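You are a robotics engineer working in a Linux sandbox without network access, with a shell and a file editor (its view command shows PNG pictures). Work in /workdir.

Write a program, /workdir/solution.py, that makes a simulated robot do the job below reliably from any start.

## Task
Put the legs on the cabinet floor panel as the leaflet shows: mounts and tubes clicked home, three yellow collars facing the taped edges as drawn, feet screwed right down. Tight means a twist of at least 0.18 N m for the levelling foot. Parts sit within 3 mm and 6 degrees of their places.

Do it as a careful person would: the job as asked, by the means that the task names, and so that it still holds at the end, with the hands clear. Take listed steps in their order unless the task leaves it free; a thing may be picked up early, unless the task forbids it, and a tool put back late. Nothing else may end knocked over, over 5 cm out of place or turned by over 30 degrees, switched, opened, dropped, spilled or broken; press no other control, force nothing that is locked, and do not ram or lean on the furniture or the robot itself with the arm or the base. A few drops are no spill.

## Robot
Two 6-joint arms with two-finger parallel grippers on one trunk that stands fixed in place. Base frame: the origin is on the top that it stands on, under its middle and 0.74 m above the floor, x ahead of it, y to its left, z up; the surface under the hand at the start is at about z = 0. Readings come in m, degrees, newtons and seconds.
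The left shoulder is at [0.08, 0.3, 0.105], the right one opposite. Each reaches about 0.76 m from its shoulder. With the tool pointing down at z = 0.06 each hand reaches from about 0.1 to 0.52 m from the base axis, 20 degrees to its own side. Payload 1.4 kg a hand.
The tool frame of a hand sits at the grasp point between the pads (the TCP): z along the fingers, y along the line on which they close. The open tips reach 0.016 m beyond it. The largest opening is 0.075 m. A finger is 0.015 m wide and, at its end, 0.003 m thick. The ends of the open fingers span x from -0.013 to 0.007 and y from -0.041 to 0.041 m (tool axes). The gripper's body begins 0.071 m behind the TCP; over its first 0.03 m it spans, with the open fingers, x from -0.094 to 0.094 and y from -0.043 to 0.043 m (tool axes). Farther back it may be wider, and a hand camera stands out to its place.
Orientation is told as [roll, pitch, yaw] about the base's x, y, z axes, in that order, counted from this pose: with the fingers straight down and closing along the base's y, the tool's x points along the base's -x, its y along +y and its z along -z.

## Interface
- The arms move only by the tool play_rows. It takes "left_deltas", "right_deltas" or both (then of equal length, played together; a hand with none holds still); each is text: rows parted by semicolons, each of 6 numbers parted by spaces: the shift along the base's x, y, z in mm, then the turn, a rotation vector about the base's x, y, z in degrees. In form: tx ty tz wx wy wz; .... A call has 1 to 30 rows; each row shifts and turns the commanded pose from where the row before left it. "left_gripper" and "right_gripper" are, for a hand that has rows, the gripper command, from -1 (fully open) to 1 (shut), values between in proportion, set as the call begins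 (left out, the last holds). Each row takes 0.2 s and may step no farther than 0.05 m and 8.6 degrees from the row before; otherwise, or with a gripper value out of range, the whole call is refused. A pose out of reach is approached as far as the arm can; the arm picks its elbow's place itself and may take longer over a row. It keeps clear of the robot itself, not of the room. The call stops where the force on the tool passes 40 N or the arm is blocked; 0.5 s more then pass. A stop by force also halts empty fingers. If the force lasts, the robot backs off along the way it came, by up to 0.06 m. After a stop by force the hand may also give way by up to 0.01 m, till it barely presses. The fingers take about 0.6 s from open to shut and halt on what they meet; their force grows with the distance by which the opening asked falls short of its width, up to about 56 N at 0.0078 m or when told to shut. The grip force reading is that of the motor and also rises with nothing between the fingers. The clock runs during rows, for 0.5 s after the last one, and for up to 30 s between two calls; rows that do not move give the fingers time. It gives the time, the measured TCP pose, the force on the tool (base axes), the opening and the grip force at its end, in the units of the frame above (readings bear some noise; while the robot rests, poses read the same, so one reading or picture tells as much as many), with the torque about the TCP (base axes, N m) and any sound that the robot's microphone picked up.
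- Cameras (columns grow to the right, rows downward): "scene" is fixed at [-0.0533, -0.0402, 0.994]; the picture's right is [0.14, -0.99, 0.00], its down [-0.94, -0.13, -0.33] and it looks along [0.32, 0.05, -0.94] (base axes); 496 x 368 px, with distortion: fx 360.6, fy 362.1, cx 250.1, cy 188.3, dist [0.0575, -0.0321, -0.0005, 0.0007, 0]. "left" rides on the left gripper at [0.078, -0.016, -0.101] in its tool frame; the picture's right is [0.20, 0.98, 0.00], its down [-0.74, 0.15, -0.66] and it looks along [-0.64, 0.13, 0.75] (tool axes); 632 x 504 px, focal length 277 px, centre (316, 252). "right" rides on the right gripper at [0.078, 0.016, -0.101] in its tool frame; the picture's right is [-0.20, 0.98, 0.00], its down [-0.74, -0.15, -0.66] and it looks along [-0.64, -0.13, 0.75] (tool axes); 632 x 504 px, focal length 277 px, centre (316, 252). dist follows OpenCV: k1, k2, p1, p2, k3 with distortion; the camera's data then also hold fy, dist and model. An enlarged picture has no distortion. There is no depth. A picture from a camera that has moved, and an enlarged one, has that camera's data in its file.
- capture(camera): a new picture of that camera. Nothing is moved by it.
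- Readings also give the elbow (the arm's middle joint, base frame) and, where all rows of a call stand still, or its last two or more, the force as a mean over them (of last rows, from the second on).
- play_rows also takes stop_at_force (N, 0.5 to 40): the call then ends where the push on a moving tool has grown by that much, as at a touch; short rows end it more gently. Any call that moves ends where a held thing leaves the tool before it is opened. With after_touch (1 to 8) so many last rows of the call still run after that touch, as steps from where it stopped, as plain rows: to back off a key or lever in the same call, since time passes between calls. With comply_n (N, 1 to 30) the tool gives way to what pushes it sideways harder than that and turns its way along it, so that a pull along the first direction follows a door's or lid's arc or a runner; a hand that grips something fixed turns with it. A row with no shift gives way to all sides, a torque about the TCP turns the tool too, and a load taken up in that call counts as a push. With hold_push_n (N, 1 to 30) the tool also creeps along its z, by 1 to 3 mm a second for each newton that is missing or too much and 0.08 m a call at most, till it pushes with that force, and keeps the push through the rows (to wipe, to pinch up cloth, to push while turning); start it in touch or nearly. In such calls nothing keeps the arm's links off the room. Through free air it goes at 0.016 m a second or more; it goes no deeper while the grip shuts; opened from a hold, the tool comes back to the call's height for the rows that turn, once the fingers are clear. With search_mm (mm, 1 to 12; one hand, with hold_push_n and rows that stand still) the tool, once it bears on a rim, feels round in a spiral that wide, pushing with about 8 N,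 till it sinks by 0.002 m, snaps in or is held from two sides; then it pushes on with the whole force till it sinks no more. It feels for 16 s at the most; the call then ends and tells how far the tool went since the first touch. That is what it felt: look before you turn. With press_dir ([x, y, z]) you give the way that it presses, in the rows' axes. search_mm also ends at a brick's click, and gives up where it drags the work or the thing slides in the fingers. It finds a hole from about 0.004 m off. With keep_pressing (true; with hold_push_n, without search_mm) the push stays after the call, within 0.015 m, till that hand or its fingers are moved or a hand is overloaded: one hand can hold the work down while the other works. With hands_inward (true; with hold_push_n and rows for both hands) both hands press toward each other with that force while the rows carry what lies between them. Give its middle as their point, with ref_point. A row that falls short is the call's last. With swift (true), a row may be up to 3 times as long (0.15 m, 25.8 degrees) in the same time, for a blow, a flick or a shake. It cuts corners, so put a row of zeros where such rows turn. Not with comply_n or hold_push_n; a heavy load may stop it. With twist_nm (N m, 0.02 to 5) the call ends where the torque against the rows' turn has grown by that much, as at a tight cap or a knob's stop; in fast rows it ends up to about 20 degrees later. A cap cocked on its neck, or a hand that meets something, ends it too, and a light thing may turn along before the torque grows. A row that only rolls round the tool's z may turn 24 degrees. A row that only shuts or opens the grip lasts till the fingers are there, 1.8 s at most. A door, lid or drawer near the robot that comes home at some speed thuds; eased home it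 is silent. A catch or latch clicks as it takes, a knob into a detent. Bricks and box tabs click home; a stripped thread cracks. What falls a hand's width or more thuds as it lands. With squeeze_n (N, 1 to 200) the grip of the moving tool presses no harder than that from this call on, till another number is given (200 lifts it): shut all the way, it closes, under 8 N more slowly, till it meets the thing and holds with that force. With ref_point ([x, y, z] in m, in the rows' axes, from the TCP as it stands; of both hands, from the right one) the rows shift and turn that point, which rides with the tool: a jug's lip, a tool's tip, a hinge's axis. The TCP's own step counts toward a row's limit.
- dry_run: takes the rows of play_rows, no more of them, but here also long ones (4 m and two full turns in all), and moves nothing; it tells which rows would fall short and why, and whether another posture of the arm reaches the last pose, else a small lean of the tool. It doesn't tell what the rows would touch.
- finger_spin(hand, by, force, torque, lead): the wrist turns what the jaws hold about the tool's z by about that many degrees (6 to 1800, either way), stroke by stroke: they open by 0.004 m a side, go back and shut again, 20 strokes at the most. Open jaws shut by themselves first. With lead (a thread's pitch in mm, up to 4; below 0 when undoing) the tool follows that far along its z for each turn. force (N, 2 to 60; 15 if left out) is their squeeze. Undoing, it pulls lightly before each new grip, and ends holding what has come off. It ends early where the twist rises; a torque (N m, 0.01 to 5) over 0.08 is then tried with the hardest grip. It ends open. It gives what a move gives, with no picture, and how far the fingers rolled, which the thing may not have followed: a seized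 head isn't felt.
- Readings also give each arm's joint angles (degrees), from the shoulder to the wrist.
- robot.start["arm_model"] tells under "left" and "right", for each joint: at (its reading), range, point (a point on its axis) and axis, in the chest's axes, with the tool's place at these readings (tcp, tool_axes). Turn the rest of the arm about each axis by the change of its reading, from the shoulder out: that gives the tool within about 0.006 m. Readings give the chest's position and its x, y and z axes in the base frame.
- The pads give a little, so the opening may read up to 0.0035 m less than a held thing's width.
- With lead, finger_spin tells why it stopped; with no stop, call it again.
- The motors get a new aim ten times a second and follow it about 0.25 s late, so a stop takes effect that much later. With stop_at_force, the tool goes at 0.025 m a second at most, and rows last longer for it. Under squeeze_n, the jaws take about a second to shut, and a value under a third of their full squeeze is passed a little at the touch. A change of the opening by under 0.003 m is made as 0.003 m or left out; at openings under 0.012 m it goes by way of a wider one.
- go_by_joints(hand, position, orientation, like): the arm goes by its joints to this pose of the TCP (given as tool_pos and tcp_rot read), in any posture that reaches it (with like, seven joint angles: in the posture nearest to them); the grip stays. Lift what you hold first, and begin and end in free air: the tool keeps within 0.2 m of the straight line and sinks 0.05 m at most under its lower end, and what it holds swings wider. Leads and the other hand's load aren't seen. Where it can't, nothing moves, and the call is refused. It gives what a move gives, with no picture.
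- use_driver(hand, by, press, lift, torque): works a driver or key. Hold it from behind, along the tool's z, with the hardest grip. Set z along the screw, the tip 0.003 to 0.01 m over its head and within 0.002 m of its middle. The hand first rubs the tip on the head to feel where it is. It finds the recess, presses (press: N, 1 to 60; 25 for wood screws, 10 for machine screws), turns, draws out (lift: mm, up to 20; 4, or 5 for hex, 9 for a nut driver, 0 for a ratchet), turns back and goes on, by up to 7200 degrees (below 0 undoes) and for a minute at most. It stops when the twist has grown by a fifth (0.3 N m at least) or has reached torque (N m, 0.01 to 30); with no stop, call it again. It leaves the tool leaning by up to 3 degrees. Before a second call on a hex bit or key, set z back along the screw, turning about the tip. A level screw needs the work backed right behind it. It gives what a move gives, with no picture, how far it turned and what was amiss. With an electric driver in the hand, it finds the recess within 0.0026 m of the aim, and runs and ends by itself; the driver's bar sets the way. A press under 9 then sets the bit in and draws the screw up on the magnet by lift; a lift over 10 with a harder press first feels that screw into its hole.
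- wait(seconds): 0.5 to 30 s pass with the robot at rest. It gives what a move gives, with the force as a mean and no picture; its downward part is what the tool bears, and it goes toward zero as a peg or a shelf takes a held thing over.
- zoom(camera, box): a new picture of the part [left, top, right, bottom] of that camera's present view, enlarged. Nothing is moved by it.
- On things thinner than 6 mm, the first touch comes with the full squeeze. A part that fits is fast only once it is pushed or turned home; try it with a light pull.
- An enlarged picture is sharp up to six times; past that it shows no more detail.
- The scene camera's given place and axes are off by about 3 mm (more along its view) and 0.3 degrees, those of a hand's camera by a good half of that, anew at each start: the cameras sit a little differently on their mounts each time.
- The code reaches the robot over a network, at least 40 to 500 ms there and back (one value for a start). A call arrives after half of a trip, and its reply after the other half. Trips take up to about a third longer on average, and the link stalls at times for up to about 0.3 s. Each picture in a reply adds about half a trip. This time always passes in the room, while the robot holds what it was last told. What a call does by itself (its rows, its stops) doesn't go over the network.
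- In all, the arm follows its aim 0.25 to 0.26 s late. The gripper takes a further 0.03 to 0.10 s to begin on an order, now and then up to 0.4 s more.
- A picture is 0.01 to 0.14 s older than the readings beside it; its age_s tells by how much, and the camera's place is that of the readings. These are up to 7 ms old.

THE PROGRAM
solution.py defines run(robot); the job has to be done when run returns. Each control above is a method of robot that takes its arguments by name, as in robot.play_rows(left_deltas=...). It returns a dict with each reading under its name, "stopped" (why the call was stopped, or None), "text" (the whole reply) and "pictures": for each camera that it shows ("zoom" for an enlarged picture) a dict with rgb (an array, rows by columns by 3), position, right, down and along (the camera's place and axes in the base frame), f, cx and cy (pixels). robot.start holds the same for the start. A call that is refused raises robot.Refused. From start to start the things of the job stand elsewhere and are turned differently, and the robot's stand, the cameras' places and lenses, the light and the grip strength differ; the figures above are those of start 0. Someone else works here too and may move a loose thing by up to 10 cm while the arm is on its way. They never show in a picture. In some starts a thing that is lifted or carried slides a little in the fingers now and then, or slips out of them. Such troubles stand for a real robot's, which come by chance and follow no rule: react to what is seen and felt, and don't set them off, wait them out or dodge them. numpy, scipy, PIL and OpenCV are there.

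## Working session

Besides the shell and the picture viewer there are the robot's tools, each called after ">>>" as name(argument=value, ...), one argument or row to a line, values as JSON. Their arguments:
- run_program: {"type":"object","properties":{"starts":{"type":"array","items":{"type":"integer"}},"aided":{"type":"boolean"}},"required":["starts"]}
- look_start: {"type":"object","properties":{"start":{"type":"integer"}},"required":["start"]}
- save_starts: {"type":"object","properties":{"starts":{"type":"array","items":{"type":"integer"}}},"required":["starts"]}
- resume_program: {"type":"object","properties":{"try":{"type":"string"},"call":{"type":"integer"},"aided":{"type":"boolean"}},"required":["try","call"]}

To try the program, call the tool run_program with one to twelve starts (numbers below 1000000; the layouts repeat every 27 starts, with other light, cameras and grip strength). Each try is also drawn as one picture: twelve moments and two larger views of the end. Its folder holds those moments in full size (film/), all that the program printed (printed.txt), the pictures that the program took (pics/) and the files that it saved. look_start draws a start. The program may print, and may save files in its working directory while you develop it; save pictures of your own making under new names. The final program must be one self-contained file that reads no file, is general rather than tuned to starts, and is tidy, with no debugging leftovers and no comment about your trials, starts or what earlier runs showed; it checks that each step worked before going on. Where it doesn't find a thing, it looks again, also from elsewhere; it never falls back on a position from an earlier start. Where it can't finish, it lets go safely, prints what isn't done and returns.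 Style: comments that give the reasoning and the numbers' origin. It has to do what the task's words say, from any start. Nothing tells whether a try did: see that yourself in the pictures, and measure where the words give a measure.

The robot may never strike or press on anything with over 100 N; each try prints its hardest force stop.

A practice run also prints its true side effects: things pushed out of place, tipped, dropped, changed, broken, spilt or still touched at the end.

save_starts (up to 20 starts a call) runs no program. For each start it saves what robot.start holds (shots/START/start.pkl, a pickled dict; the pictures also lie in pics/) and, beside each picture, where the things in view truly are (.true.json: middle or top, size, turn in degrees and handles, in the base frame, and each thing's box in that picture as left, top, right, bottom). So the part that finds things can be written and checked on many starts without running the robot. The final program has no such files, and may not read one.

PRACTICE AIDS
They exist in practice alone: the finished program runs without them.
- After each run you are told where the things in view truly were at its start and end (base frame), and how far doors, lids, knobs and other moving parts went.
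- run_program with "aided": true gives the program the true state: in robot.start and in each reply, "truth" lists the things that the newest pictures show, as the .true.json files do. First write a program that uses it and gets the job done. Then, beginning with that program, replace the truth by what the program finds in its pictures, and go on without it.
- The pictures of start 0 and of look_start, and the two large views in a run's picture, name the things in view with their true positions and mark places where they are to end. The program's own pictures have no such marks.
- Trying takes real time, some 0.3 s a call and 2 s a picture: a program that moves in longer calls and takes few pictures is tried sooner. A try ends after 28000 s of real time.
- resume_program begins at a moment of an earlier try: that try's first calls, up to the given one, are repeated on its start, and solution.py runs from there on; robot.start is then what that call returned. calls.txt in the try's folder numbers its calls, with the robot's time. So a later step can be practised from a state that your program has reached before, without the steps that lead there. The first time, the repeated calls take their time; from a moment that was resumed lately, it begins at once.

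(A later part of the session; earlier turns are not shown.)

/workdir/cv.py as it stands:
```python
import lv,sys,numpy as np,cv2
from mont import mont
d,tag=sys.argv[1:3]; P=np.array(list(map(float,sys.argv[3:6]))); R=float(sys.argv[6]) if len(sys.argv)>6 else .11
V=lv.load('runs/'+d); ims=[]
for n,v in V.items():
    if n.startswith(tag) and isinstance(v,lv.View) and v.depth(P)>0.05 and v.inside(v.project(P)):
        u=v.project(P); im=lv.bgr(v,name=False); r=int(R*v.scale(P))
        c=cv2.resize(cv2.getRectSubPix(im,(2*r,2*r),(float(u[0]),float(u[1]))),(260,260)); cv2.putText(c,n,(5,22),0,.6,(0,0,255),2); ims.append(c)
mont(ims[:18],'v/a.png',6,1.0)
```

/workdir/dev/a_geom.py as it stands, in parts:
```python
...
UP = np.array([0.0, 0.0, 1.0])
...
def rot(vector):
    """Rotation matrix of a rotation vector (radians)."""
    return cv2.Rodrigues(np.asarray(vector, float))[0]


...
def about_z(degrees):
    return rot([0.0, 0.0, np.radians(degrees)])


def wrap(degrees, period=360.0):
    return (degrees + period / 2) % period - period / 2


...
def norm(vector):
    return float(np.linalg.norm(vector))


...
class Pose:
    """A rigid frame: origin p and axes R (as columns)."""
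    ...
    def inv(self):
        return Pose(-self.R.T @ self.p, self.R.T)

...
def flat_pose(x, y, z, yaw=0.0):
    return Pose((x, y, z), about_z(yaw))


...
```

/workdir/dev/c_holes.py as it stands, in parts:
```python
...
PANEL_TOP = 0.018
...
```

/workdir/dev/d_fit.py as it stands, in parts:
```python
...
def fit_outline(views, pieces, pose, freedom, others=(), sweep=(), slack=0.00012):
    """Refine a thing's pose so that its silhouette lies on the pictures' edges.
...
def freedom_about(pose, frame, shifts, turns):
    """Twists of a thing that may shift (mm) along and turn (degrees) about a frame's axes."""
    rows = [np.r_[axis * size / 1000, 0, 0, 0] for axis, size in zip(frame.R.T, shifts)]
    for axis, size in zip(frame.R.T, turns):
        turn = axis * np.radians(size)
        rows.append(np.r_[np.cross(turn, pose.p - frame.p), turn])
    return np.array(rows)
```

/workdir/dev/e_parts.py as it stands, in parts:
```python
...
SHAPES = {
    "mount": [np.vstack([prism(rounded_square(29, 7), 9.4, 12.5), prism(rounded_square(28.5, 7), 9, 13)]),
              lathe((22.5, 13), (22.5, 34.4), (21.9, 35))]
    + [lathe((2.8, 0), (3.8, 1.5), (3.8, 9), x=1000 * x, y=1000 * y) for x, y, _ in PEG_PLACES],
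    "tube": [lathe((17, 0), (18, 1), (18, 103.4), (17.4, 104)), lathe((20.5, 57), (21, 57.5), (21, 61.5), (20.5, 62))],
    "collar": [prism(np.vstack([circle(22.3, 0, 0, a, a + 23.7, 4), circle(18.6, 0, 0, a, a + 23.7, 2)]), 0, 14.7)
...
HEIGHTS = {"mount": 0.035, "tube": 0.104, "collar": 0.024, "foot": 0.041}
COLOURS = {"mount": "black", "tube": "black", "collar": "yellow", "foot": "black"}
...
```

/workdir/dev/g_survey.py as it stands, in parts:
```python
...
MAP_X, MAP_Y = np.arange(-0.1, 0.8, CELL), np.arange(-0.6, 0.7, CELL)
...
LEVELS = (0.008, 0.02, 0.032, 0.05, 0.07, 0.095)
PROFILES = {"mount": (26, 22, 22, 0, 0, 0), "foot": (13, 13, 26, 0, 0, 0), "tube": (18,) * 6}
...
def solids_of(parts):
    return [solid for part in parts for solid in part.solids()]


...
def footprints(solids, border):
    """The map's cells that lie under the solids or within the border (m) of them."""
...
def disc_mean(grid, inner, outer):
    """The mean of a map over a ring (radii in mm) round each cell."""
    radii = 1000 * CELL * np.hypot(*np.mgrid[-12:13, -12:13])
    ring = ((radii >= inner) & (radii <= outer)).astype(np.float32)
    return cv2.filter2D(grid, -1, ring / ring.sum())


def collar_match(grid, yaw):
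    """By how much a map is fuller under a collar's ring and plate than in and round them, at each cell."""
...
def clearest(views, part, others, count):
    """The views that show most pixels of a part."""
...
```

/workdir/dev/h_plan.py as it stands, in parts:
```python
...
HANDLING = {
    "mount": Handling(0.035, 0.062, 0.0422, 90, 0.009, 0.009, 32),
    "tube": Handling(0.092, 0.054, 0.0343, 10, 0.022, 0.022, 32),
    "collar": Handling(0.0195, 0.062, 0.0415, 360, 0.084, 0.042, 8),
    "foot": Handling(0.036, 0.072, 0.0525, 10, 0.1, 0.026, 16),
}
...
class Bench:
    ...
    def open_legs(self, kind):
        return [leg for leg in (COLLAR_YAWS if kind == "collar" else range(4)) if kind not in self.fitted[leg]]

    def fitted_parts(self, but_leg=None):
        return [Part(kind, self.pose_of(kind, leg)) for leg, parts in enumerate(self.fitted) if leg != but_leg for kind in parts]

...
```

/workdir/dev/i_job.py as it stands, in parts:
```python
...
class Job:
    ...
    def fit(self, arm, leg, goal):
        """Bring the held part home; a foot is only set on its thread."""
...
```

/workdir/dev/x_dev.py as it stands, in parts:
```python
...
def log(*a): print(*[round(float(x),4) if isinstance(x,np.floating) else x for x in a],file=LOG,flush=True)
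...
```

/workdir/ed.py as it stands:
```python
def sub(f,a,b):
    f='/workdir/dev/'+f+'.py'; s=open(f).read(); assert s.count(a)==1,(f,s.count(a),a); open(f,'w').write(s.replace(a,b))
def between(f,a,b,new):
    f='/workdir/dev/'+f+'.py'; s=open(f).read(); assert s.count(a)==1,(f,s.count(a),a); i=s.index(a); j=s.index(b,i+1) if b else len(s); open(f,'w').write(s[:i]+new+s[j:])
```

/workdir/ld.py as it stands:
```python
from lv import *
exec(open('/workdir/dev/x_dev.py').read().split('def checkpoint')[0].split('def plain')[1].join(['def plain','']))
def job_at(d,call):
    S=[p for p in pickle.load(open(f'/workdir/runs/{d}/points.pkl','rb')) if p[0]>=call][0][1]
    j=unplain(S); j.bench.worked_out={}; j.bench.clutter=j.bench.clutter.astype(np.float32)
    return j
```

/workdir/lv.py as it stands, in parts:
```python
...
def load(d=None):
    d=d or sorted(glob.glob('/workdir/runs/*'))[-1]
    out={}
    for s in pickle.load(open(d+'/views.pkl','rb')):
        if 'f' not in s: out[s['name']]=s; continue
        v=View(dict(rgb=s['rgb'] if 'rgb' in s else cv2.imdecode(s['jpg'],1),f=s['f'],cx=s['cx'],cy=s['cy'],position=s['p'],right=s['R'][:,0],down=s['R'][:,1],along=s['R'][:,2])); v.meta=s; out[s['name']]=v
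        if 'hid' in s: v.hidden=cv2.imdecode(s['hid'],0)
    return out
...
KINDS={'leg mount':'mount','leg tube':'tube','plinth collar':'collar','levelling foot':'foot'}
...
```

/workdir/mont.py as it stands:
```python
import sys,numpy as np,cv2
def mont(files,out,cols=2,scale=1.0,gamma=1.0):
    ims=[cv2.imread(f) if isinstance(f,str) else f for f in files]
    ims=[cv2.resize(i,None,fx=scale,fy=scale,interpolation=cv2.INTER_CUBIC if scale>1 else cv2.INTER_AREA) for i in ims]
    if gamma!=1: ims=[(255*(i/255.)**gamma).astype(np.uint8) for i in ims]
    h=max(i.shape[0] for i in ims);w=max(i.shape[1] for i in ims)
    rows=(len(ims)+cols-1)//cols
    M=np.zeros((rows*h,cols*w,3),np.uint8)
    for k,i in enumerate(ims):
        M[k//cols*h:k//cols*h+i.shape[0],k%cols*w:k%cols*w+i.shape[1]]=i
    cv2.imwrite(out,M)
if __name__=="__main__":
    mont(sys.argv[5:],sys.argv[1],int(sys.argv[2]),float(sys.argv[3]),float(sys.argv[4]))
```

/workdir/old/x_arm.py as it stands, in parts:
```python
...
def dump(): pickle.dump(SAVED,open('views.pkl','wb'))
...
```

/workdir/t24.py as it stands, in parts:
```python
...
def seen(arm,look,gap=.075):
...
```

View /workdir/v/a.png

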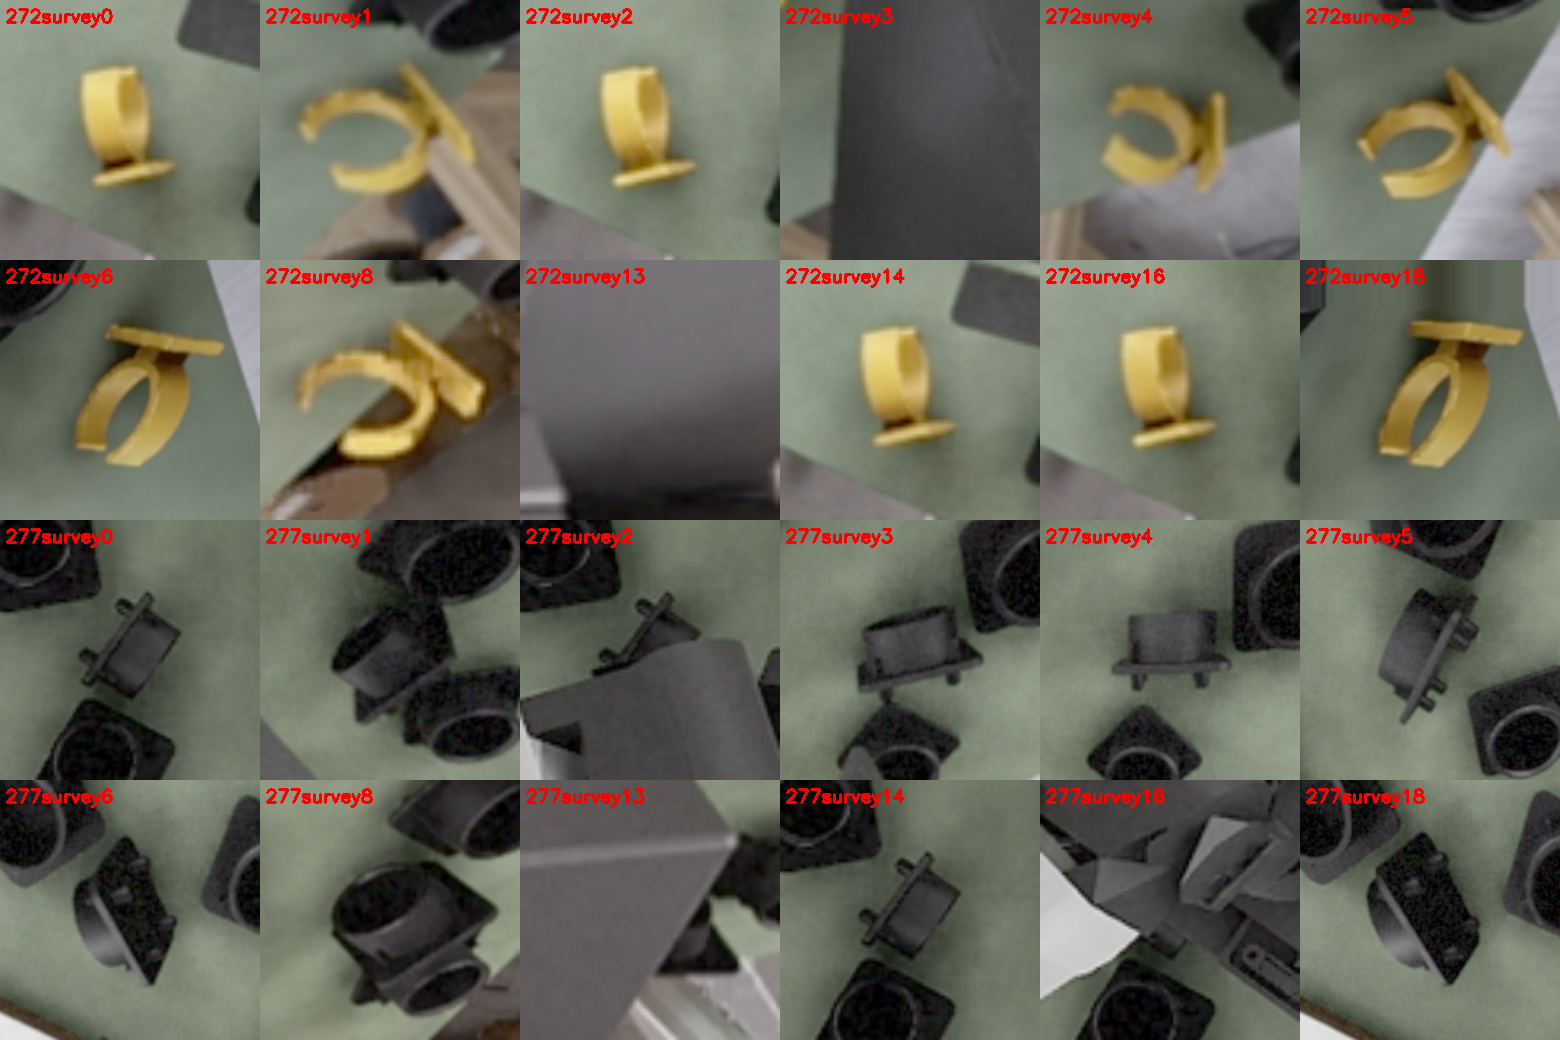

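```bash
cd /workdir; cat > /tmp/e1.py <<'E'
from ed import *
between('g_survey','class Part:','def solids_of','''# A part's lie is its tilt and, before that, its spin about its axis (degrees). These are the lies
# in which the shapes rest, each with the tilt from which the part, let go, comes nearer to standing.
STANDING = (0, 0)
FALLEN = {"mount": {(106, 0): 35, (180, 0): 110}, "tube": {(87, 0): 0}, "foot": {(61, 0): 0, (180, 0): 100},
          "collar": {(90, 180): 25, (90, 86): 25, (90, -86): 25, (191, 180): 112}}


@functools.lru_cache
def tipped(kind, tilt, spin):
    """A part's pose when it rests on the origin, tipped toward x."""
    turn = rot([0, np.radians(tilt), 0]) @ about_z(spin)
    return Pose(-np.r_[turn[:2, 2] * HEIGHTS[kind] / 2, (np.vstack(SHAPES[kind]) @ turn[2]).min()], turn)


class Part:
    lie = STANDING

    def __init__(self, kind, pose, lie=STANDING):
        self.kind, self.pose, self.lie = kind, pose, lie

    @property
    def fallen(self):
        return self.lie != STANDING

    def pieces(self):
        return [(COLOURS[self.kind], SHAPES[self.kind])]

    def solids(self):
        return [self.pose(solid) for solid in SHAPES[self.kind]]

    def middle(self):
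        return self.pose([-0.009 * (self.kind == "collar"), 0, HEIGHTS[self.kind] / 2])

    def ground(self):
        """The frame that it rests on."""
        return self.pose * tipped(self.kind, *self.lie).inv()

    def covers(self, point):
        """Whether it is so near to a point on the table that no other part can rest there."""
        axis = self.pose(np.outer(np.linspace(0, HEIGHTS[self.kind], 5), UP))
        return np.linalg.norm((axis - point)[:, :2], axis=1).min() < (0.026 if self.fallen else 0.038)


def resting(kind, ground, lie=STANDING):
    return Part(kind, ground * tipped(kind, *lie), lie)


''')
between('g_survey','def likely_places','    def laid','''def fallen_match(grid, kind, lie, yaw):
    """By how much a map is fuller under a fallen part than round it, at each cell."""
    solids = resting(kind, flat_pose(MAP_X[18], MAP_Y[18], 0, yaw), lie).solids()
    within, near, far = (footprints(solids, border)[:37, :37] for border in (0, 0.004, 0.016))
    return cv2.filter2D(grid, -1, within / within.sum() - (far & ~near) / (far & ~near).sum())


def likely_places(views, others, panel, fallen):
    """(score, part), best first: places where all pictures show a kind's colour within its
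    shape, and some show another just round it. Fallen parts are left out unless asked for."""
''')
between('g_survey','    for kind, colour in COLOURS.items():','def clearest','''    for kind, colour in COLOURS.items():
        full = (votes[colour] / (seen + 0.1)) ** 2
        for lie in [STANDING, *FALLEN[kind]] if fallen else [STANDING]:
            if lie != STANDING:
                by_turn = [fallen_match(full[1], kind, lie, yaw) for yaw in range(0, 360, 15)]
            elif kind == "collar":
                by_turn = [collar_match(full[0], yaw) for yaw in range(0, 360, 15)]
            else:
                by_turn = [np.mean([(disc_mean(grid, 0, r - 3) if r else 0) * len(LEVELS) / np.count_nonzero(PROFILES[kind])
                                    - disc_mean(grid, r + 4 if r else 0, max(r + 14, 30))
                                    for grid, r in zip(full, PROFILES[kind])], axis=0)]
            score, yaws = np.max(by_turn, axis=0), 15 * np.argmax(by_turn, axis=0)
            peaks = (score == cv2.dilate(score, np.ones((7, 7)))) & (score > (0.15 if lie == STANDING else 0.3)) & possible
            places += [(score[i, j], resting(kind, flat_pose(MAP_X[i], MAP_Y[j], PANEL_TOP * on_panel[i, j], yaws[i, j]), lie))
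                       for i, j in zip(*np.nonzero(peaks))]
    return sorted(places, key=lambda place: -place[0])


''')
between('g_survey','def fit_standing','def is_gone','''def fit_resting(views, part, others, spreads, turns=(0,)):
    """Fit a part that rests within 3 spreads (mm) of its pose; returns the share and length seen."""
    fits, ground = [], part.ground()
    rise, tilt = (2.0, 3.0) if part.fallen else (0.5, 0.1)    # a fallen one may lean on something
    for spread, turn in itertools.product(spreads, turns):
        frame = ground * flat_pose(0, 0, 0, turn)
        pose = resting(part.kind, frame, part.lie).pose
        freedom = freedom_about(pose, frame, (spread, spread, rise), (0.1, tilt, 8))
        sweep = (0, 1, 5) if part.fallen or part.kind in ("mount", "collar") else (0, 1)
        fits.append(fit_outline(views, part.pieces(), pose, freedom, others, sweep, 0.0005))
        if fits[-1][1] > 0.8 and not part.fallen:
            break
    part.pose, share, length = max(fits, key=lambda fit: fit[1])
    return share, length


def likeliest(views, rivals, others, least):
    """Of some (score, part) for one spot, the part whose outline and fill agree best with the pictures, or None."""
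    merits = []
    for score, part in sorted(rivals, key=lambda rival: rival[1].fallen):
        if part.fallen and any(share > 0.88 and not best.fallen for _, share, best in merits):
            break
        period = 360 if part.fallen else {"mount": 90, "collar": 360}.get(part.kind, 1)
        turns = sorted(wrap(np.arange(0, period, 180 if part.kind == "tube" else 45)), key=abs)
        spreads = (4,) if part.fallen else (3,) if part.kind == "collar" else (3, 6)
        share, length = fit_resting(clearest(views, part, others, 3), part, others, spreads, turns)
        log('      rival', part.kind, part.lie, 1000 * part.ground().p, round(part.ground().yaw), round(score, 2), round(share, 2), round(length, 2))
        if share > 0.45 and share + score > least and length > 0.1:
            merits.append((share + score, share, part))
    return max(merits, key=lambda merit: merit[0])[2] if merits else None


def find_parts(views, wanted, panel, others, least, fallen):
    """Parts on the table or the panel, of the kinds in the list, apart from the known solids.

    least: the merit asked of a find. Parts have 1.25 to 1.9, less under glare; other things up to 1."""
    found, missing, tried = [], list(wanted), []
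    places = [(score, part, part.ground().p) for score, part in likely_places(views, others, panel, fallen)]
    for _, part, spot in places[:300 if fallen else 80]:
        if part.kind not in missing or part in tried or any(other.covers(spot) for other in found):
            continue
        # Every kind that is likely about here is tried, so that one isn't taken for another.
        rivals = [(score, rival) for score, rival, place in places
                  if norm((place - spot)[:2]) < 0.015 and rival not in tried and (rival.kind in missing or not rival.fallen)]
        tried += [rival for _, rival in rivals]
        best = likeliest(views, rivals, others + solids_of(found), least)
        if best and best.kind in missing:
            found.append(best)
            missing.remove(best.kind)
    for part in found:
        known = others + solids_of(other for other in found if other is not part)
        fit_resting(clearest(views, part, known, 4), part, known, (1,))
    return found


''')
E
python3 /tmp/e1.py 2>&1 | tail -3 ; PYTHONPATH=. python3 /tmp/e1.py 2>&1 | tail -3; grep -n "fit_standing" dev/*.py t*.py | head
cat > t28.py <<'E'
import time,ast
from ld import *
import ld,lv
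d=sys.argv[1]; V=load('runs/'+d); tag=sys.argv[2] if len(sys.argv)>2 and sys.argv[2][0].isdigit() else sorted({int(n.split('s')[0]) for n in V if 'survey' in n})[-1]
j=job_at(d,int(tag)-75 if int(tag)>150 else 0); b=j.bench
views=[v for n,v in V.items() if n.startswith(f'{tag}survey')]
if 'first' in sys.argv: views=views[:14]
if 'v' in sys.argv: lv.log=lambda *a: print(*a)
wanted=[k for k in HANDLING for _ in b.open_legs(k)]
t=time.time(); F=find_parts(views,wanted,b.panel,solids_of(b.fitted_parts()),1.25 if 'first' in sys.argv else 1.08,True); print(d,len(F),'of',len(wanted),round(time.time()-t),'s')
T=[ast.literal_eval(l[2:]) for l in open(f'runs/{d}/log.txt') if l.startswith('T {')]
for p in F:
    m=p.pose([0,0,HEIGHTS[p.kind]/2]); tr=min(T,key=lambda t:norm(np.array(t['centre'])-m)) if T else None
    if p.fallen or not tr or tr['tilt']>0: print(p.kind,p.lie,1000*m,round(p.ground().yaw),round(p.pose.tilt),'|',tr and (tr['name'],tr['centre'],tr['tilt']))
    if tr and KINDS.get(tr['name'])==p.kind: T.remove(tr)
print('missed',[(t['name'],t['centre'],t['tilt']) for t in T if t['name'] in KINDS])
pickle.dump([(p.kind,p.pose.p,p.pose.R,p.lie) for p in F],open(f'/tmp/F_{d}.pkl','wb'))
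E
(python3 t28.py 047_start5 first v > /tmp/o5.txt &  python3 t28.py 047_start3 first v > /tmp/o3.txt; wait); cat /tmp/o5.txt /tmp/o3.txt | cut -c1-150
```

```text
    f='/workdir/dev/'+f+'.py'; s=open(f).read(); assert s.count(a)==1,(f,s.count(a),a); i=s.index(a); j=s.index(b,i+1) if b else len(s); open(f,'w').write(s[:i]+new+s[j:])
                                                        ^^^^^^^^^^^^^
AssertionError: ('/workdir/dev/g_survey.py', 0, 'def fit_standing')
t22.py:14:                    print('  ',rank,round(s,2),k,P.p,P.yaw,fit_standing(vs,part,known,3),part.pose.p)
t23.py:12:            sh,ln=fit_standing(clearest(views,part,known,3),part,known,(3,) if k=="collar" else (3,6),{"mount": (0, 45), "collar": (0, 45, -45, 90, -90, 135, -135, 180)}.get(k,(0,)))
t25.py:17:        part=Part(k,p); print(round(s,2),k,p.p,fit_standing(clearest(views,part,others,3),part,others,(3,6),(0,45) if k=='mount' else (0,)),part.pose.p)
      rival collar (0, 0) [407.4  340.74   0.29] 7 0.93 0.76 0.91
      rival collar (191, 180) [407.78 341.07  -2.58] 7 0.6 0.73 0.95
      rival collar (90, 86) [392.53 336.72  -3.99] 62 0.56 0.36 0.68
      rival mount (0, 0) [216.88 431.78  -0.09] -8 0.63 0.99 0.67
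      rival tube (0, 0) [204.89 427.22   0.32] -3 0.36 0.32 0.66
      rival tube (0, 0) [204.85 426.96   0.37] -4 0.35 0.33 0.66
      rival mount (0, 0) [180.96 347.1   -0.63] -13 0.63 0.82 0.75
      rival tube (0, 0) [175.88 336.86   0.1 ] 2 0.39 0.24 0.58
      rival mount (106, 0) [179.5  337.96  -2.51] 79 0.87 0.61 0.74
      rival foot (61, 0) [178.14 339.68   1.31] -30 0.85 0.6 0.59
      rival foot (180, 0) [181.47 345.47   7.77] 101 0.85 0.67 0.61
      rival mount (180, 0) [182.8  349.89 -10.71] 76 0.76 0.78 0.76
      rival mount (0, 0) [286.9  353.24   0.55] -10 0.65 1.0 0.74
      rival foot (0, 0) [278.64 342.98  -0.51] -4 0.53 0.53 0.56
      rival foot (0, 0) [278.67 342.7   -0.45] -3 0.53 0.52 0.56
      rival collar (0, 0) [508.85 352.54   0.84] 61 0.86 0.65 0.98
      rival collar (191, 180) [507.51 353.34  -1.11] 63 0.6 0.72 0.98
      rival mount (0, 0) [322.95 446.17   0.1 ] 2 0.64 0.76 0.77
      rival foot (180, 0) [328.07 445.51  -4.06] 56 0.84 0.52 0.54
      rival foot (61, 0) [328.64 439.39  -8.1 ] 167 0.83 0.61 0.53
      rival mount (106, 0) [316.51 443.23  -5.76] -17 0.83 0.6 0.63
      rival mount (180, 0) [319.41 446.    -4.67] -90 0.75 0.65 0.66
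      rival tube (87, 0) [333.26 459.55  -2.56] 54 0.53 0.34 0.84
      rival mount (0, 0) [ 220.99 -138.92   -0.04] 26 0.75 0.32 0.61
      rival foot (0, 0) [ 221.21 -153.68   -0.69] -5 0.67 0.3 0.58
      rival tube (0, 0) [ 217.83 -146.27   -0.07] -1 0.46 0.27 0.66
      rival foot (61, 0) [ 219.47 -152.08   -2.39] 50 0.72 0.95 0.59
      rival mount (106, 0) [ 221.97 -146.24   -2.38] -127 0.72 0.44 0.68
      rival foot (180, 0) [ 225.82 -148.9     1.99] 87 0.69 0.49 0.58
      rival mount (180, 0) [ 221.22 -145.78   -1.72] 133 0.51 0.36 0.65
      rival tube (87, 0) [ 198.93 -134.47   -0.75] -31 0.39 0.35 0.7
      rival foot (0, 0) [293.03 -56.47   0.  ] 0 0.57 0.87 0.5
      rival mount (0, 0) [298.52 -47.88   0.07] 57 0.55 0.33 0.66
      rival foot (61, 0) [302.45 -53.35  -1.15] -172 0.66 0.54 0.57
      rival mount (106, 0) [292.91 -54.73   3.3 ] 0 0.66 0.47 0.61
      rival foot (180, 0) [304.86 -46.13  -0.58] -39 0.66 0.45 0.58
      rival mount (180, 0) [295.25 -50.47   3.47] 4 0.49 0.39 0.67
      rival mount (0, 0) [ 303.13 -151.94    0.04] 40 0.66 0.32 0.67
      rival foot (0, 0) [ 305.7  -169.88   -0.04] 0 0.61 0.38 0.56
      rival tube (0, 0) [ 303.09 -166.81    0.06] -1 0.45 0.25 0.65
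      rival foot (61, 0) [ 300.93 -154.96   -2.62] -61 0.64 0.97 0.55
      rival mount (106, 0) [ 303.41 -161.94   -0.96] -1 0.64 0.41 0.64
      rival foot (180, 0) [ 308.58 -158.97    0.62] 34 0.59 0.53 0.58
      rival mount (180, 0) [ 311.62 -175.96   -2.06] 96 0.43 0.36 0.71
      rival foot (0, 0) [131.94 -24.16   0.7 ] -1 0.65 1.0 0.55
      rival mount (0, 0) [135.32 -17.04   1.29] 15 0.61 0.3 0.77
      rival tube (0, 0) [140.73 -25.11   0.38] 0 0.44 0.19 0.69
      rival tube (0, 0) [ 456.38 -125.53    0.06] -6 0.65 0.85 0.92
      rival foot (0, 0) [ 451.22 -126.37   -0.22] -1 0.45 0.33 0.59
      rival mount (0, 0) [ 465.81 -133.57   -0.52] 15 0.39 0.28 0.73
      rival tube (87, 0) [387.26 -67.86  -2.3 ] 89 0.62 0.63 0.84
      rival collar (0, 0) [378.09 336.55  -0.02] 179 0.6 0.22 0.29
      rival mount (0, 0) [377.14 -83.45   0.5 ] 47 0.53 0.38 0.66
      rival foot (0, 0) [369.49 -93.07  -0.49] -1 0.53 0.39 0.54
      rival tube (0, 0) [ 383.26 -101.21    0.17] -1 0.26 0.28 0.75
      rival tube (0, 0) [ 383.1  -101.14    0.14] -1 0.25 0.29 0.76
      rival mount (106, 0) [380.57 -93.39  -2.44] -167 0.57 0.42 0.66
      rival mount (180, 0) [377.91 -90.76  -3.02] 177 0.41 0.56 0.69
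      rival collar (0, 0) [484.61 314.26   0.01] 153 0.56 0.08 0.22
      rival collar (90, 86) [482.7  332.78  -3.16] -113 0.54 0.3 0.12
      rival collar (191, 180) [478.75 313.21  -0.28] -132 0.42 0.08 0.19
      rival collar (0, 0) [431.36 462.55   0.06] -57 0.56 0.46 1.03
      rival collar (191, 180) [430.69 466.06  -4.69] -39 0.46 0.54 0.96
      rival collar (90, 86) [419.43 452.94  -2.12] -144 0.45 0.8 1.08
      rival foot (0, 0) [379.62 -30.94  -0.  ] -1 0.43 0.39 0.55
      rival mount (0, 0) [393.57 -31.24   0.22] 3 0.41 0.37 0.72
      rival tube (0, 0) [385.69 -23.75  -0.07] 0 0.2 0.2 0.74
      rival tube (0, 0) [381.1  -63.58   0.17] 2 0.2 0.24 0.54
      rival mount (106, 0) [391.66 -21.51  -0.47] 10 0.49 0.42 0.75
      rival mount (180, 0) [389.   -31.76   2.05] 78 0.48 0.44 0.73
      rival tube (87, 0) [ 256.38 -149.74    0.48] -10 0.45 0.1 0.31
      rival mount (0, 0) [ 239.49 -284.79   -0.36] 66 0.34 0.29 0.76
      rival tube (0, 0) [ 226.73 -308.33   -0.17] 1 0.17 0.23 0.7
      rival mount (180, 0) [ 239.69 -295.77    4.22] -91 0.38 0.4 0.73
      rival mount (106, 0) [ 240.95 -307.37    3.21] -87 0.38 0.36 0.7
      rival mount (0, 0) [ 226.18 -370.91   -0.02] -1 0.33 0.29 0.61
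      rival tube (0, 0) [ 211.39 -355.21   -0.06] 3 0.21 0.24 0.69
      rival mount (0, 0) [474.53 -63.03  -0.42] 31 0.28 0.31 0.74
      rival foot (0, 0) [477.26 -99.63   0.1 ] -2 0.4 0.48 0.35
      rival mount (0, 0) [ 481.07 -117.19    0.06] 60 0.28 0.46 0.36
      rival tube (0, 0) [ 504.85 -116.84   -0.05] 0 0.18 0.22 0.61
      rival tube (87, 0) [ 490.05 -115.67   -5.2 ] -178 0.41 0.36 0.62
      rival tube (0, 0) [500.71 523.68   0.02] -8 0.26 0.24 0.89
      rival foot (0, 0) [ 357.82 -349.74    0.23] 1 0.25 0.26 0.58
      rival mount (0, 0) [ 344.59 -350.08   -0.19] 81 0.24 0.36 0.73
      rival mount (0, 0) [ 344.31 -350.13   -0.04] 81 0.24 0.36 0.73
      rival foot (0, 0) [ 355.05 -297.81   -0.16] -1 0.3 0.28 0.56
      rival mount (0, 0) [ 341.81 -323.64   -0.17] 2 0.23 0.37 0.69
      rival foot (0, 0) [ 361.8  -223.02   -0.12] 1 0.27 0.23 0.55
      rival foot (0, 0) [ 329.47 -214.71   -0.07] 0 0.24 0.31 0.55
      rival mount (0, 0) [ 340.41 -224.84   -0.55] 1 0.23 0.42 0.69
      rival foot (0, 0) [ 797.66 -290.86    0.63] -1 0.23 0.17 0.39
      rival tube (0, 0) [ 802.28 -286.36    0.32] 2 0.2 0.24 0.61
      rival mount (0, 0) [ 799.04 -274.66    0.05] 4 0.18 0.32 0.44
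      rival foot (0, 0) [ 236.06 -273.96    0.04] 4 0.29 0.29 0.55
      rival tube (0, 0) [ 227.03 -275.47   -0.21] 2 0.2 0.23 0.67
      rival foot (0, 0) [ 350.62 -248.43    0.25] -1 0.21 0.29 0.55
      rival mount (0, 0) [ 342.62 -269.74    0.1 ] 12 0.2 0.36 0.71
      rival foot (0, 0) [ 449.83 -410.27   -0.22] -3 0.31 0.19 0.56
      rival mount (0, 0) [ 453.97 -386.6    -0.05] 87 0.19 0.22 0.6
      rival mount (0, 0) [ 341.41 -270.      0.3 ] 8 0.18 0.39 0.7
      rival tube (0, 0) [ 713.69 -293.36    0.06] -2 0.17 0.24 0.78
      rival foot (0, 0) [ 328.45 -254.64    0.08] 1 0.27 0.35 0.55
      rival tube (0, 0) [ 322.85 -245.21    0.03] -3 0.17 0.27 0.73
      rival foot (0, 0) [ 329.27 -355.74    0.63] -4 0.36 0.29 0.58
      rival tube (0, 0) [ 332.6  -351.56    0.42] 2 0.17 0.29 0.81
      rival foot (0, 0) [ 234.02 -237.32   -0.21] -3 0.28 0.3 0.56
      rival mount (0, 0) [ 243.2  -241.55    0.41] 0 0.16 0.34 0.75
      rival foot (0, 0) [ 325.18 -306.77    0.06] 1 0.26 0.3 0.56
      rival tube (0, 0) [ 324.29 -295.43    0.41] 0 0.16 0.26 0.71
      rival foot (0, 0) [333.99 528.25  -0.03] -1 0.21 0.24 0.54
      rival mount (0, 0) [319.71 539.21  -0.03] -5 0.15 0.26 0.69
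047_start5 11 of 15 26 s
mount (180, 0) [181.63 348.58   5.66] 76 172 | ('leg mount', [0.18, 0.35, 0.018], 0)
foot (61, 0) [330.45 439.96  11.11] 169 57 | ('leg mount', [0.321, 0.448, 0.018], 0)
foot (61, 0) [ 219.3  -152.21   17.77] 50 60 | ('levelling foot', [0.216, -0.151, 0.02], 61)
foot (61, 0) [ 300.14 -154.86   18.81] -61 60 | ('levelling foot', [0.297, -0.154, 0.02], 61)
collar (90, 86) [418.25 452.44  20.2 ] -142 92 | ('plinth collar', [0.412, 0.46, 0.021], 90)
missed [('leg tube', [0.455, -0.032, 0.021], 87), ('levelling foot', [0.13, -0.019, 0.021], 0), ('leg tube', [0.383, -0.067, 0.021], 87), ('leg tube',
      rival collar (0, 0) [480.15 236.2   -0.86] 121 0.9 0.74 0.92
      rival collar (191, 180) [478.99 236.81  -3.72] 115 0.68 0.69 0.92
      rival collar (90, -86) [473.5  231.78  -2.76] -9 0.52 0.57 0.66
      rival collar (90, 86) [474.26 233.32  -4.28] -9 0.48 0.61 0.82
      rival mount (0, 0) [189.3  272.16  -0.49] -21 0.7 1.0 0.77
      rival tube (0, 0) [195.92 258.1   -0.13] -2 0.37 0.32 0.67
      rival collar (0, 0) [426.37 244.18  -0.29] 15 0.88 0.67 0.88
      rival collar (191, 180) [422.6  248.02   0.44] 18 0.74 0.69 0.86
      rival collar (90, 86) [405.89 250.53  -3.7 ] -25 0.64 0.42 0.85
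      rival mount (0, 0) [301.48 324.12  -0.25] 17 0.72 1.0 0.72
      rival foot (0, 0) [293.5  314.08  -0.47] 1 0.55 0.48 0.54
      rival tube (0, 0) [290.02 311.92  -0.35] 0 0.4 0.26 0.76
      rival tube (87, 0) [ 444.31 -127.97    5.26] 51 0.82 0.87 0.98
      rival foot (61, 0) [ 461.1  -111.8     7.02] 130 0.64 0.4 0.59
      rival mount (0, 0) [ 311.72 -166.62   -0.13] 54 0.71 0.38 0.76
      rival foot (0, 0) [ 304.38 -167.64   -0.73] 3 0.58 0.99 0.56
      rival tube (0, 0) [ 300.55 -165.32    0.06] 1 0.55 0.28 0.64
      rival collar (90, 86) [477.82 358.16  -5.36] -85 0.8 0.59 0.76
      rival collar (90, -86) [474.89 365.94  -4.1 ] 115 0.79 0.63 0.72
      rival collar (90, 180) [458.22 359.29   2.69] -75 0.77 0.85 0.68
      rival collar (191, 180) [475.97 362.71  -2.6 ] -3 0.53 0.33 0.89
      rival mount (0, 0) [122.66 194.14  -0.1 ] -7 0.62 0.96 0.82
      rival tube (0, 0) [121.74 192.05  -0.23] -1 0.3 0.36 0.53
      rival mount (0, 0) [ 208.36 -235.66    0.27] -8 0.69 0.35 0.67
      rival foot (0, 0) [ 207.67 -230.1    -0.38] 0 0.63 0.99 0.51
      rival tube (0, 0) [ 199.15 -234.42   -0.2 ] 2 0.52 0.23 0.58
      rival tube (0, 0) [ 393.78 -258.87   -0.74] 1 0.72 0.93 0.71
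      rival foot (0, 0) [ 387.7  -258.69   -0.15] -1 0.5 0.3 0.53
      rival mount (0, 0) [ 402.47 -247.91   -0.02] -7 0.48 0.25 0.65
      rival mount (0, 0) [194.55 -53.57   0.79] 2 0.64 0.45 0.64
      rival foot (0, 0) [184.41 -59.16  -1.09] 0 0.61 0.91 0.49
      rival tube (0, 0) [191.54 -64.21  -0.03] 4 0.44 0.22 0.58
      rival mount (0, 0) [ 310.85 -255.63   -0.  ] 55 0.64 0.34 0.7
      rival foot (0, 0) [ 305.39 -259.59   -0.84] 1 0.6 0.87 0.52
      rival mount (106, 0) [ 305.17 -261.14    0.6 ] 11 0.7 0.53 0.68
      rival foot (61, 0) [ 312.06 -263.11    7.04] 154 0.69 0.78 0.55
      rival foot (180, 0) [ 306.81 -258.95   21.35] 87 0.68 0.8 0.57
      rival mount (180, 0) [ 311.88 -256.95   -0.66] -105 0.59 0.35 0.7
      rival tube (87, 0) [ 320.66 -284.69    7.21] -46 0.59 0.34 0.86
      rival tube (0, 0) [ 484.32 -177.4    -1.7 ] -1 0.65 0.83 0.82
      rival foot (0, 0) [ 480.71 -170.05   -0.09] 2 0.42 0.3 0.54
      rival mount (0, 0) [ 494.82 -185.36   -0.41] 18 0.41 0.3 0.72
      rival mount (106, 0) [ 486.48 -187.92   -1.76] 16 0.43 0.39 0.71
      rival tube (0, 0) [ 497.62 -231.07   -0.55] 2 0.64 0.93 0.68
      rival mount (0, 0) [255.38 263.27   0.16] 8 0.62 0.31 0.68
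      rival foot (0, 0) [250.52 268.96   0.06] -1 0.6 0.41 0.51
      rival tube (0, 0) [248.45 270.15  -0.08] -3 0.45 0.3 0.57
      rival mount (106, 0) [252.71 264.8   -0.56] -118 0.54 0.92 0.67
      rival mount (180, 0) [255.67 270.25   0.37] 172 0.31 0.32 0.63
047_start3 15 of 15 15 s
tube (87, 0) [ 442.44 -129.81   25.49] 51 79 | ('leg tube', [0.441, -0.128, 0.027], 79)
collar (90, 180) [461.3  354.04  32.55] -76 102 | ('plinth collar', [0.46, 0.363, 0.024], 90)
foot (180, 0) [ 305.52 -259.96   44.98] 89 179 | ('levelling foot', [0.305, -0.257, 0.021], 0)
mount (106, 0) [252.31 264.58  25.94] -118 107 | ('leg mount', [0.253, 0.266, 0.027], 106)
missed []
```

```bash
cd /workdir; cp old/dev_1630/g_survey.py dev/g_survey.py; python3 - <<'E'
s=open('/tmp/e1.py').read()
i=s.index('def likeliest'); j=s.index('    for part in found:\n        known')
s=s[:i]+'''def likeliest(views, rivals, others, least):
    """Of some (score, part) for one spot, the part that agrees best with the pictures, or None."""
    best, to_beat = None, 0.62    # a fallen part's outline has to agree this well, and better than any other's
    for score, part in rivals:
        if part.fallen and to_beat > 0.96:
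            break
        period = 360 if part.fallen else {"mount": 90, "collar": 360}.get(part.kind, 1)
        turns = sorted(wrap(np.arange(0, period, 180 if part.kind == "tube" else 45)), key=abs)
        spreads, floor = (4,) if part.fallen else (3,) if part.kind == "collar" else (3, 6), part.ground().p[2]
        share, length = fit_resting(clearest(views, part, others, 3), part, others, spreads, turns)
        log('      rival', part.kind, part.lie, 1000 * part.ground().p, round(part.ground().yaw), round(score, 2), round(share, 2), round(length, 2))
        if length < 0.1:
            continue
        if not part.fallen and share > 0.45 and share + score > least:
            best, least, to_beat = part, share + score, share + 0.12
        elif part.fallen and share > to_beat and -0.006 < part.ground().p[2] - floor < 0.014:
            best, to_beat = part, share
    return best


def find_parts(views, wanted, panel, others, least, fallen):
    """Parts on the table or the panel, of the kinds in the list, apart from the known solids.

    least: the merit (outline and fill) asked of a standing part. Parts have 1.25 to 1.9, less
    under glare; other things up to 1."""
    found, missing, tried = [], list(wanted), []
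    places = [(score, part, part.ground().p) for score, part in likely_places(views, others, panel, fallen)]
    places = [place for place in places if not place[1].fallen][:80] + [place for place in places if place[1].fallen]
    for _, part, spot in places:
        if part.kind not in missing or part in tried or any(other.covers(spot) for other in found):
            continue
        # Every kind that is likely about here is tried, so that one isn't taken for another.
        rivals = [(score, rival) for score, rival, place in places
                  if norm((place - spot)[:2]) < 0.015 and rival not in tried and (rival.kind in missing or not rival.fallen)]
        tried += [rival for _, rival in rivals]
        best = likeliest(views, rivals, others + solids_of(found), least)
        if best and best.kind in missing:
            found.append(best)
            missing.remove(best.kind)
'''+s[j:]
open('/tmp/e1.py','w').write(s)
E
PYTHONPATH=. python3 /tmp/e1.py; sed -i "s/^print('missed'.*/print('missed',[(t['name'][-5:],t['centre'][:2],t['tilt']) for t in T if t['name'] in KINDS])/" t28.py
(python3 t28.py 047_start5 > /tmp/o5.txt; python3 t28.py 047_start2 >> /tmp/o5.txt;  python3 t28.py 046_start3 353 first >> /tmp/o5.txt; python3 t28.py 046_start19 356 first >> /tmp/o5.txt) & (python3 t28.py 047_start3 first > /tmp/o3.txt; python3 t28.py 047_start9 v >> /tmp/o3.txt); wait; cat /tmp/o5.txt; grep -v "rival" /tmp/o3.txt; grep "rival collar" /tmp/o3.txt | head -20
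```

```text
047_start5 14 of 15 25 s
foot (61, 0) [ 219.37 -152.35   17.81] 51 61 | ('levelling foot', [0.216, -0.151, 0.02], 61)
foot (61, 0) [ 300.49 -154.55   19.44] -61 60 | ('levelling foot', [0.297, -0.154, 0.02], 61)
collar (191, 180) [506.27 353.54   8.19] 62 170 | ('plinth collar', [0.412, 0.46, 0.021], 90)
tube (87, 0) [386.2  -67.54  21.11] 92 85 | ('leg tube', [0.383, -0.067, 0.021], 87)
missed [(' tube', [0.455, -0.032], 87)]
047_start2 14 of 15 22 s
collar (0, 0) [459.44 422.24  15.18] -15 0 | None
tube (0, 0) [ 377.5  -119.17   50.71] -9 0 | None
tube (0, 0) [547.12 -57.96  49.54] 13 0 | None
foot (180, 0) [ 318.74 -184.3    18.3 ] -96 177 | None
foot (0, 0) [  86.24 -108.05   20.04] -4 0 | None
foot (0, 0) [184.78 -66.67  20.18] -3 0 | None
mount (0, 0) [165.01 437.94  16.94] -16 0 | None
collar (0, 0) [406.   315.12  11.89] 6 0 | None
foot (0, 0) [ 245.03 -171.04   19.6 ] 2 0 | None
mount (180, 0) [314.5  346.57  22.58] 100 168 | None
mount (180, 0) [250.22 362.36  17.96] -151 180 | None
collar (90, -86) [434.44 316.48  23.44] -167 92 | None
mount (0, 0) [282.2  311.81  18.02] 12 0 | None
tube (87, 0) [507.   -26.52  18.4 ] 81 87 | None
missed []
046_start3 9 of 9 12 s
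collar (0, 0) [422.18 241.28  11.14] 13 0 | None
collar (0, 0) [493.04 237.18  11.84] 91 0 | None
collar (191, 180) [443.86 346.38   1.32] -28 163 | None
tube (0, 0) [ 383.62 -159.94   51.02] -3 0 | None
foot (0, 0) [ 206.47 -229.75   19.05] -2 0 | None
foot (0, 0) [ 305.98 -258.48   18.76] 2 0 | None
foot (0, 0) [ 122.1  -121.35   19.97] 3 0 | None
foot (0, 0) [ 306.53 -164.44   19.44] 4 0 | None
tube (87, 0) [ 500.15 -166.47   21.14] 87 88 | None
missed []
046_start19 9 of 10 12 s
collar (0, 0) [410.36 329.52  10.86] -17 0 | None
collar (0, 0) [471.02 289.25  10.95] 89 0 | None
collar (0, 0) [385.43 249.27  13.95] -1 0 | None
tube (0, 0) [ 375.15 -132.81   51.19] 7 0 | None
foot (0, 0) [ 200.   -146.95   19.28] 1 0 | None
foot (0, 0) [ 301.25 -256.9    20.5 ] 4 0 | None
foot (0, 0) [ 117.8  -164.31   19.71] 0 0 | None
foot (0, 0) [ 294.96 -157.03   18.36] 0 0 | None
tube (87, 0) [ 793.49 -161.5    22.29] 112 85 | None
missed []
047_start3 15 of 15 24 s
mount (106, 0) [252.31 264.58  25.94] -118 107 | ('leg mount', [0.253, 0.266, 0.027], 106)
tube (87, 0) [ 442.44 -129.81   25.49] 51 79 | ('leg tube', [0.441, -0.128, 0.027], 79)
collar (90, 180) [461.3  354.04  32.55] -76 102 | ('plinth collar', [0.46, 0.363, 0.024], 90)
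missed []
047_start9 13 of 15 17 s
collar (0, 0) [465.6  183.1   30.27] -121 0 | ('plinth collar', [0.469, 0.186, 0.02], 165)
collar (90, 180) [416.97 346.88  31.14] 118 88 | ('plinth collar', [0.416, 0.345, 0.024], 90)
tube (87, 0) [ 433.11 -215.5    21.28] -54 95 | ('leg tube', [0.431, -0.217, 0.021], 95)
missed [(' tube', [0.48, -0.237], 90), (' tube', [0.548, -0.241], 87)]
      rival collar (0, 0) [490.44 255.61   1.76] 137 0.92 0.86 1.08
      rival collar (0, 0) [465.67 182.92  18.18] -121 0.6 0.64 1.03
      rival collar (90, -86) [467.8  182.9    0.37] 31 0.61 0.49 0.92
      rival collar (191, 180) [465.32 181.52  13.83] -122 0.59 0.75 0.88
      rival collar (0, 0) [429.27 344.17  -0.19] -13 0.58 0.28 0.98
      rival collar (90, -86) [409.8  333.55   1.56] -64 0.69 0.53 0.64
      rival collar (90, 180) [415.8  347.53   0.91] 118 0.64 0.88 0.77
      rival collar (191, 180) [431.04 344.3   -4.01] -8 0.46 0.32 0.97
      rival collar (191, 180) [420.96 340.24  -3.5 ] -118 0.43 0.26 1.01
```

```bash
cd /workdir; python3 cv.py 046_start19 356survey 0.524 -0.105 0.02 0.11; python3 t28.py 046_start19 356 first v | grep "(87"; python3 t28.py 047_start9 v | grep "(87"
```

```text
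      rival tube (87, 0) [ 788.89 -239.03    2.2 ] -10 0.31 0.21 0.34
      rival tube (87, 0) [531.35 -66.37  -2.96] -157 0.52 0.44 0.9
      rival tube (87, 0) [ 332. -148.   -0.] -165 0.5 0.0 0.0
      rival tube (87, 0) [ 793.18 -160.85    1.62] 112 0.45 0.66 0.15
      rival tube (87, 0) [ 254.18 -403.68   -2.81] -66 0.43 0.3 0.85
tube (87, 0) [ 793.49 -161.5    22.29] 112 85 | None
      rival tube (87, 0) [ 315.41 -227.39    1.7 ] -174 0.39 0.23 0.76
      rival tube (87, 0) [ 302.61 -119.29    3.59] -72 0.39 0.27 0.78
      rival tube (87, 0) [ 238.84 -357.08    1.84] -84 0.38 0.36 0.79
      rival tube (87, 0) [ 236.91 -399.54    1.91] 98 0.37 0.34 0.88
      rival tube (87, 0) [ 500.88 -234.37    3.07] 44 0.58 0.51 1.03
      rival tube (87, 0) [ 549.66 -238.13   -0.84] -24 0.52 0.57 0.82
      rival tube (87, 0) [ 431.84 -213.     -0.45] -54 0.51 0.79 0.84
      rival tube (87, 0) [ 270.28 -211.8     0.45] 127 0.46 0.06 0.33
      rival tube (87, 0) [ 287.15 -189.14   -0.36] 88 0.41 0.13 0.34
tube (87, 0) [ 433.11 -215.5    21.28] -54 95 | ('leg tube', [0.431, -0.217, 0.021], 95)
```

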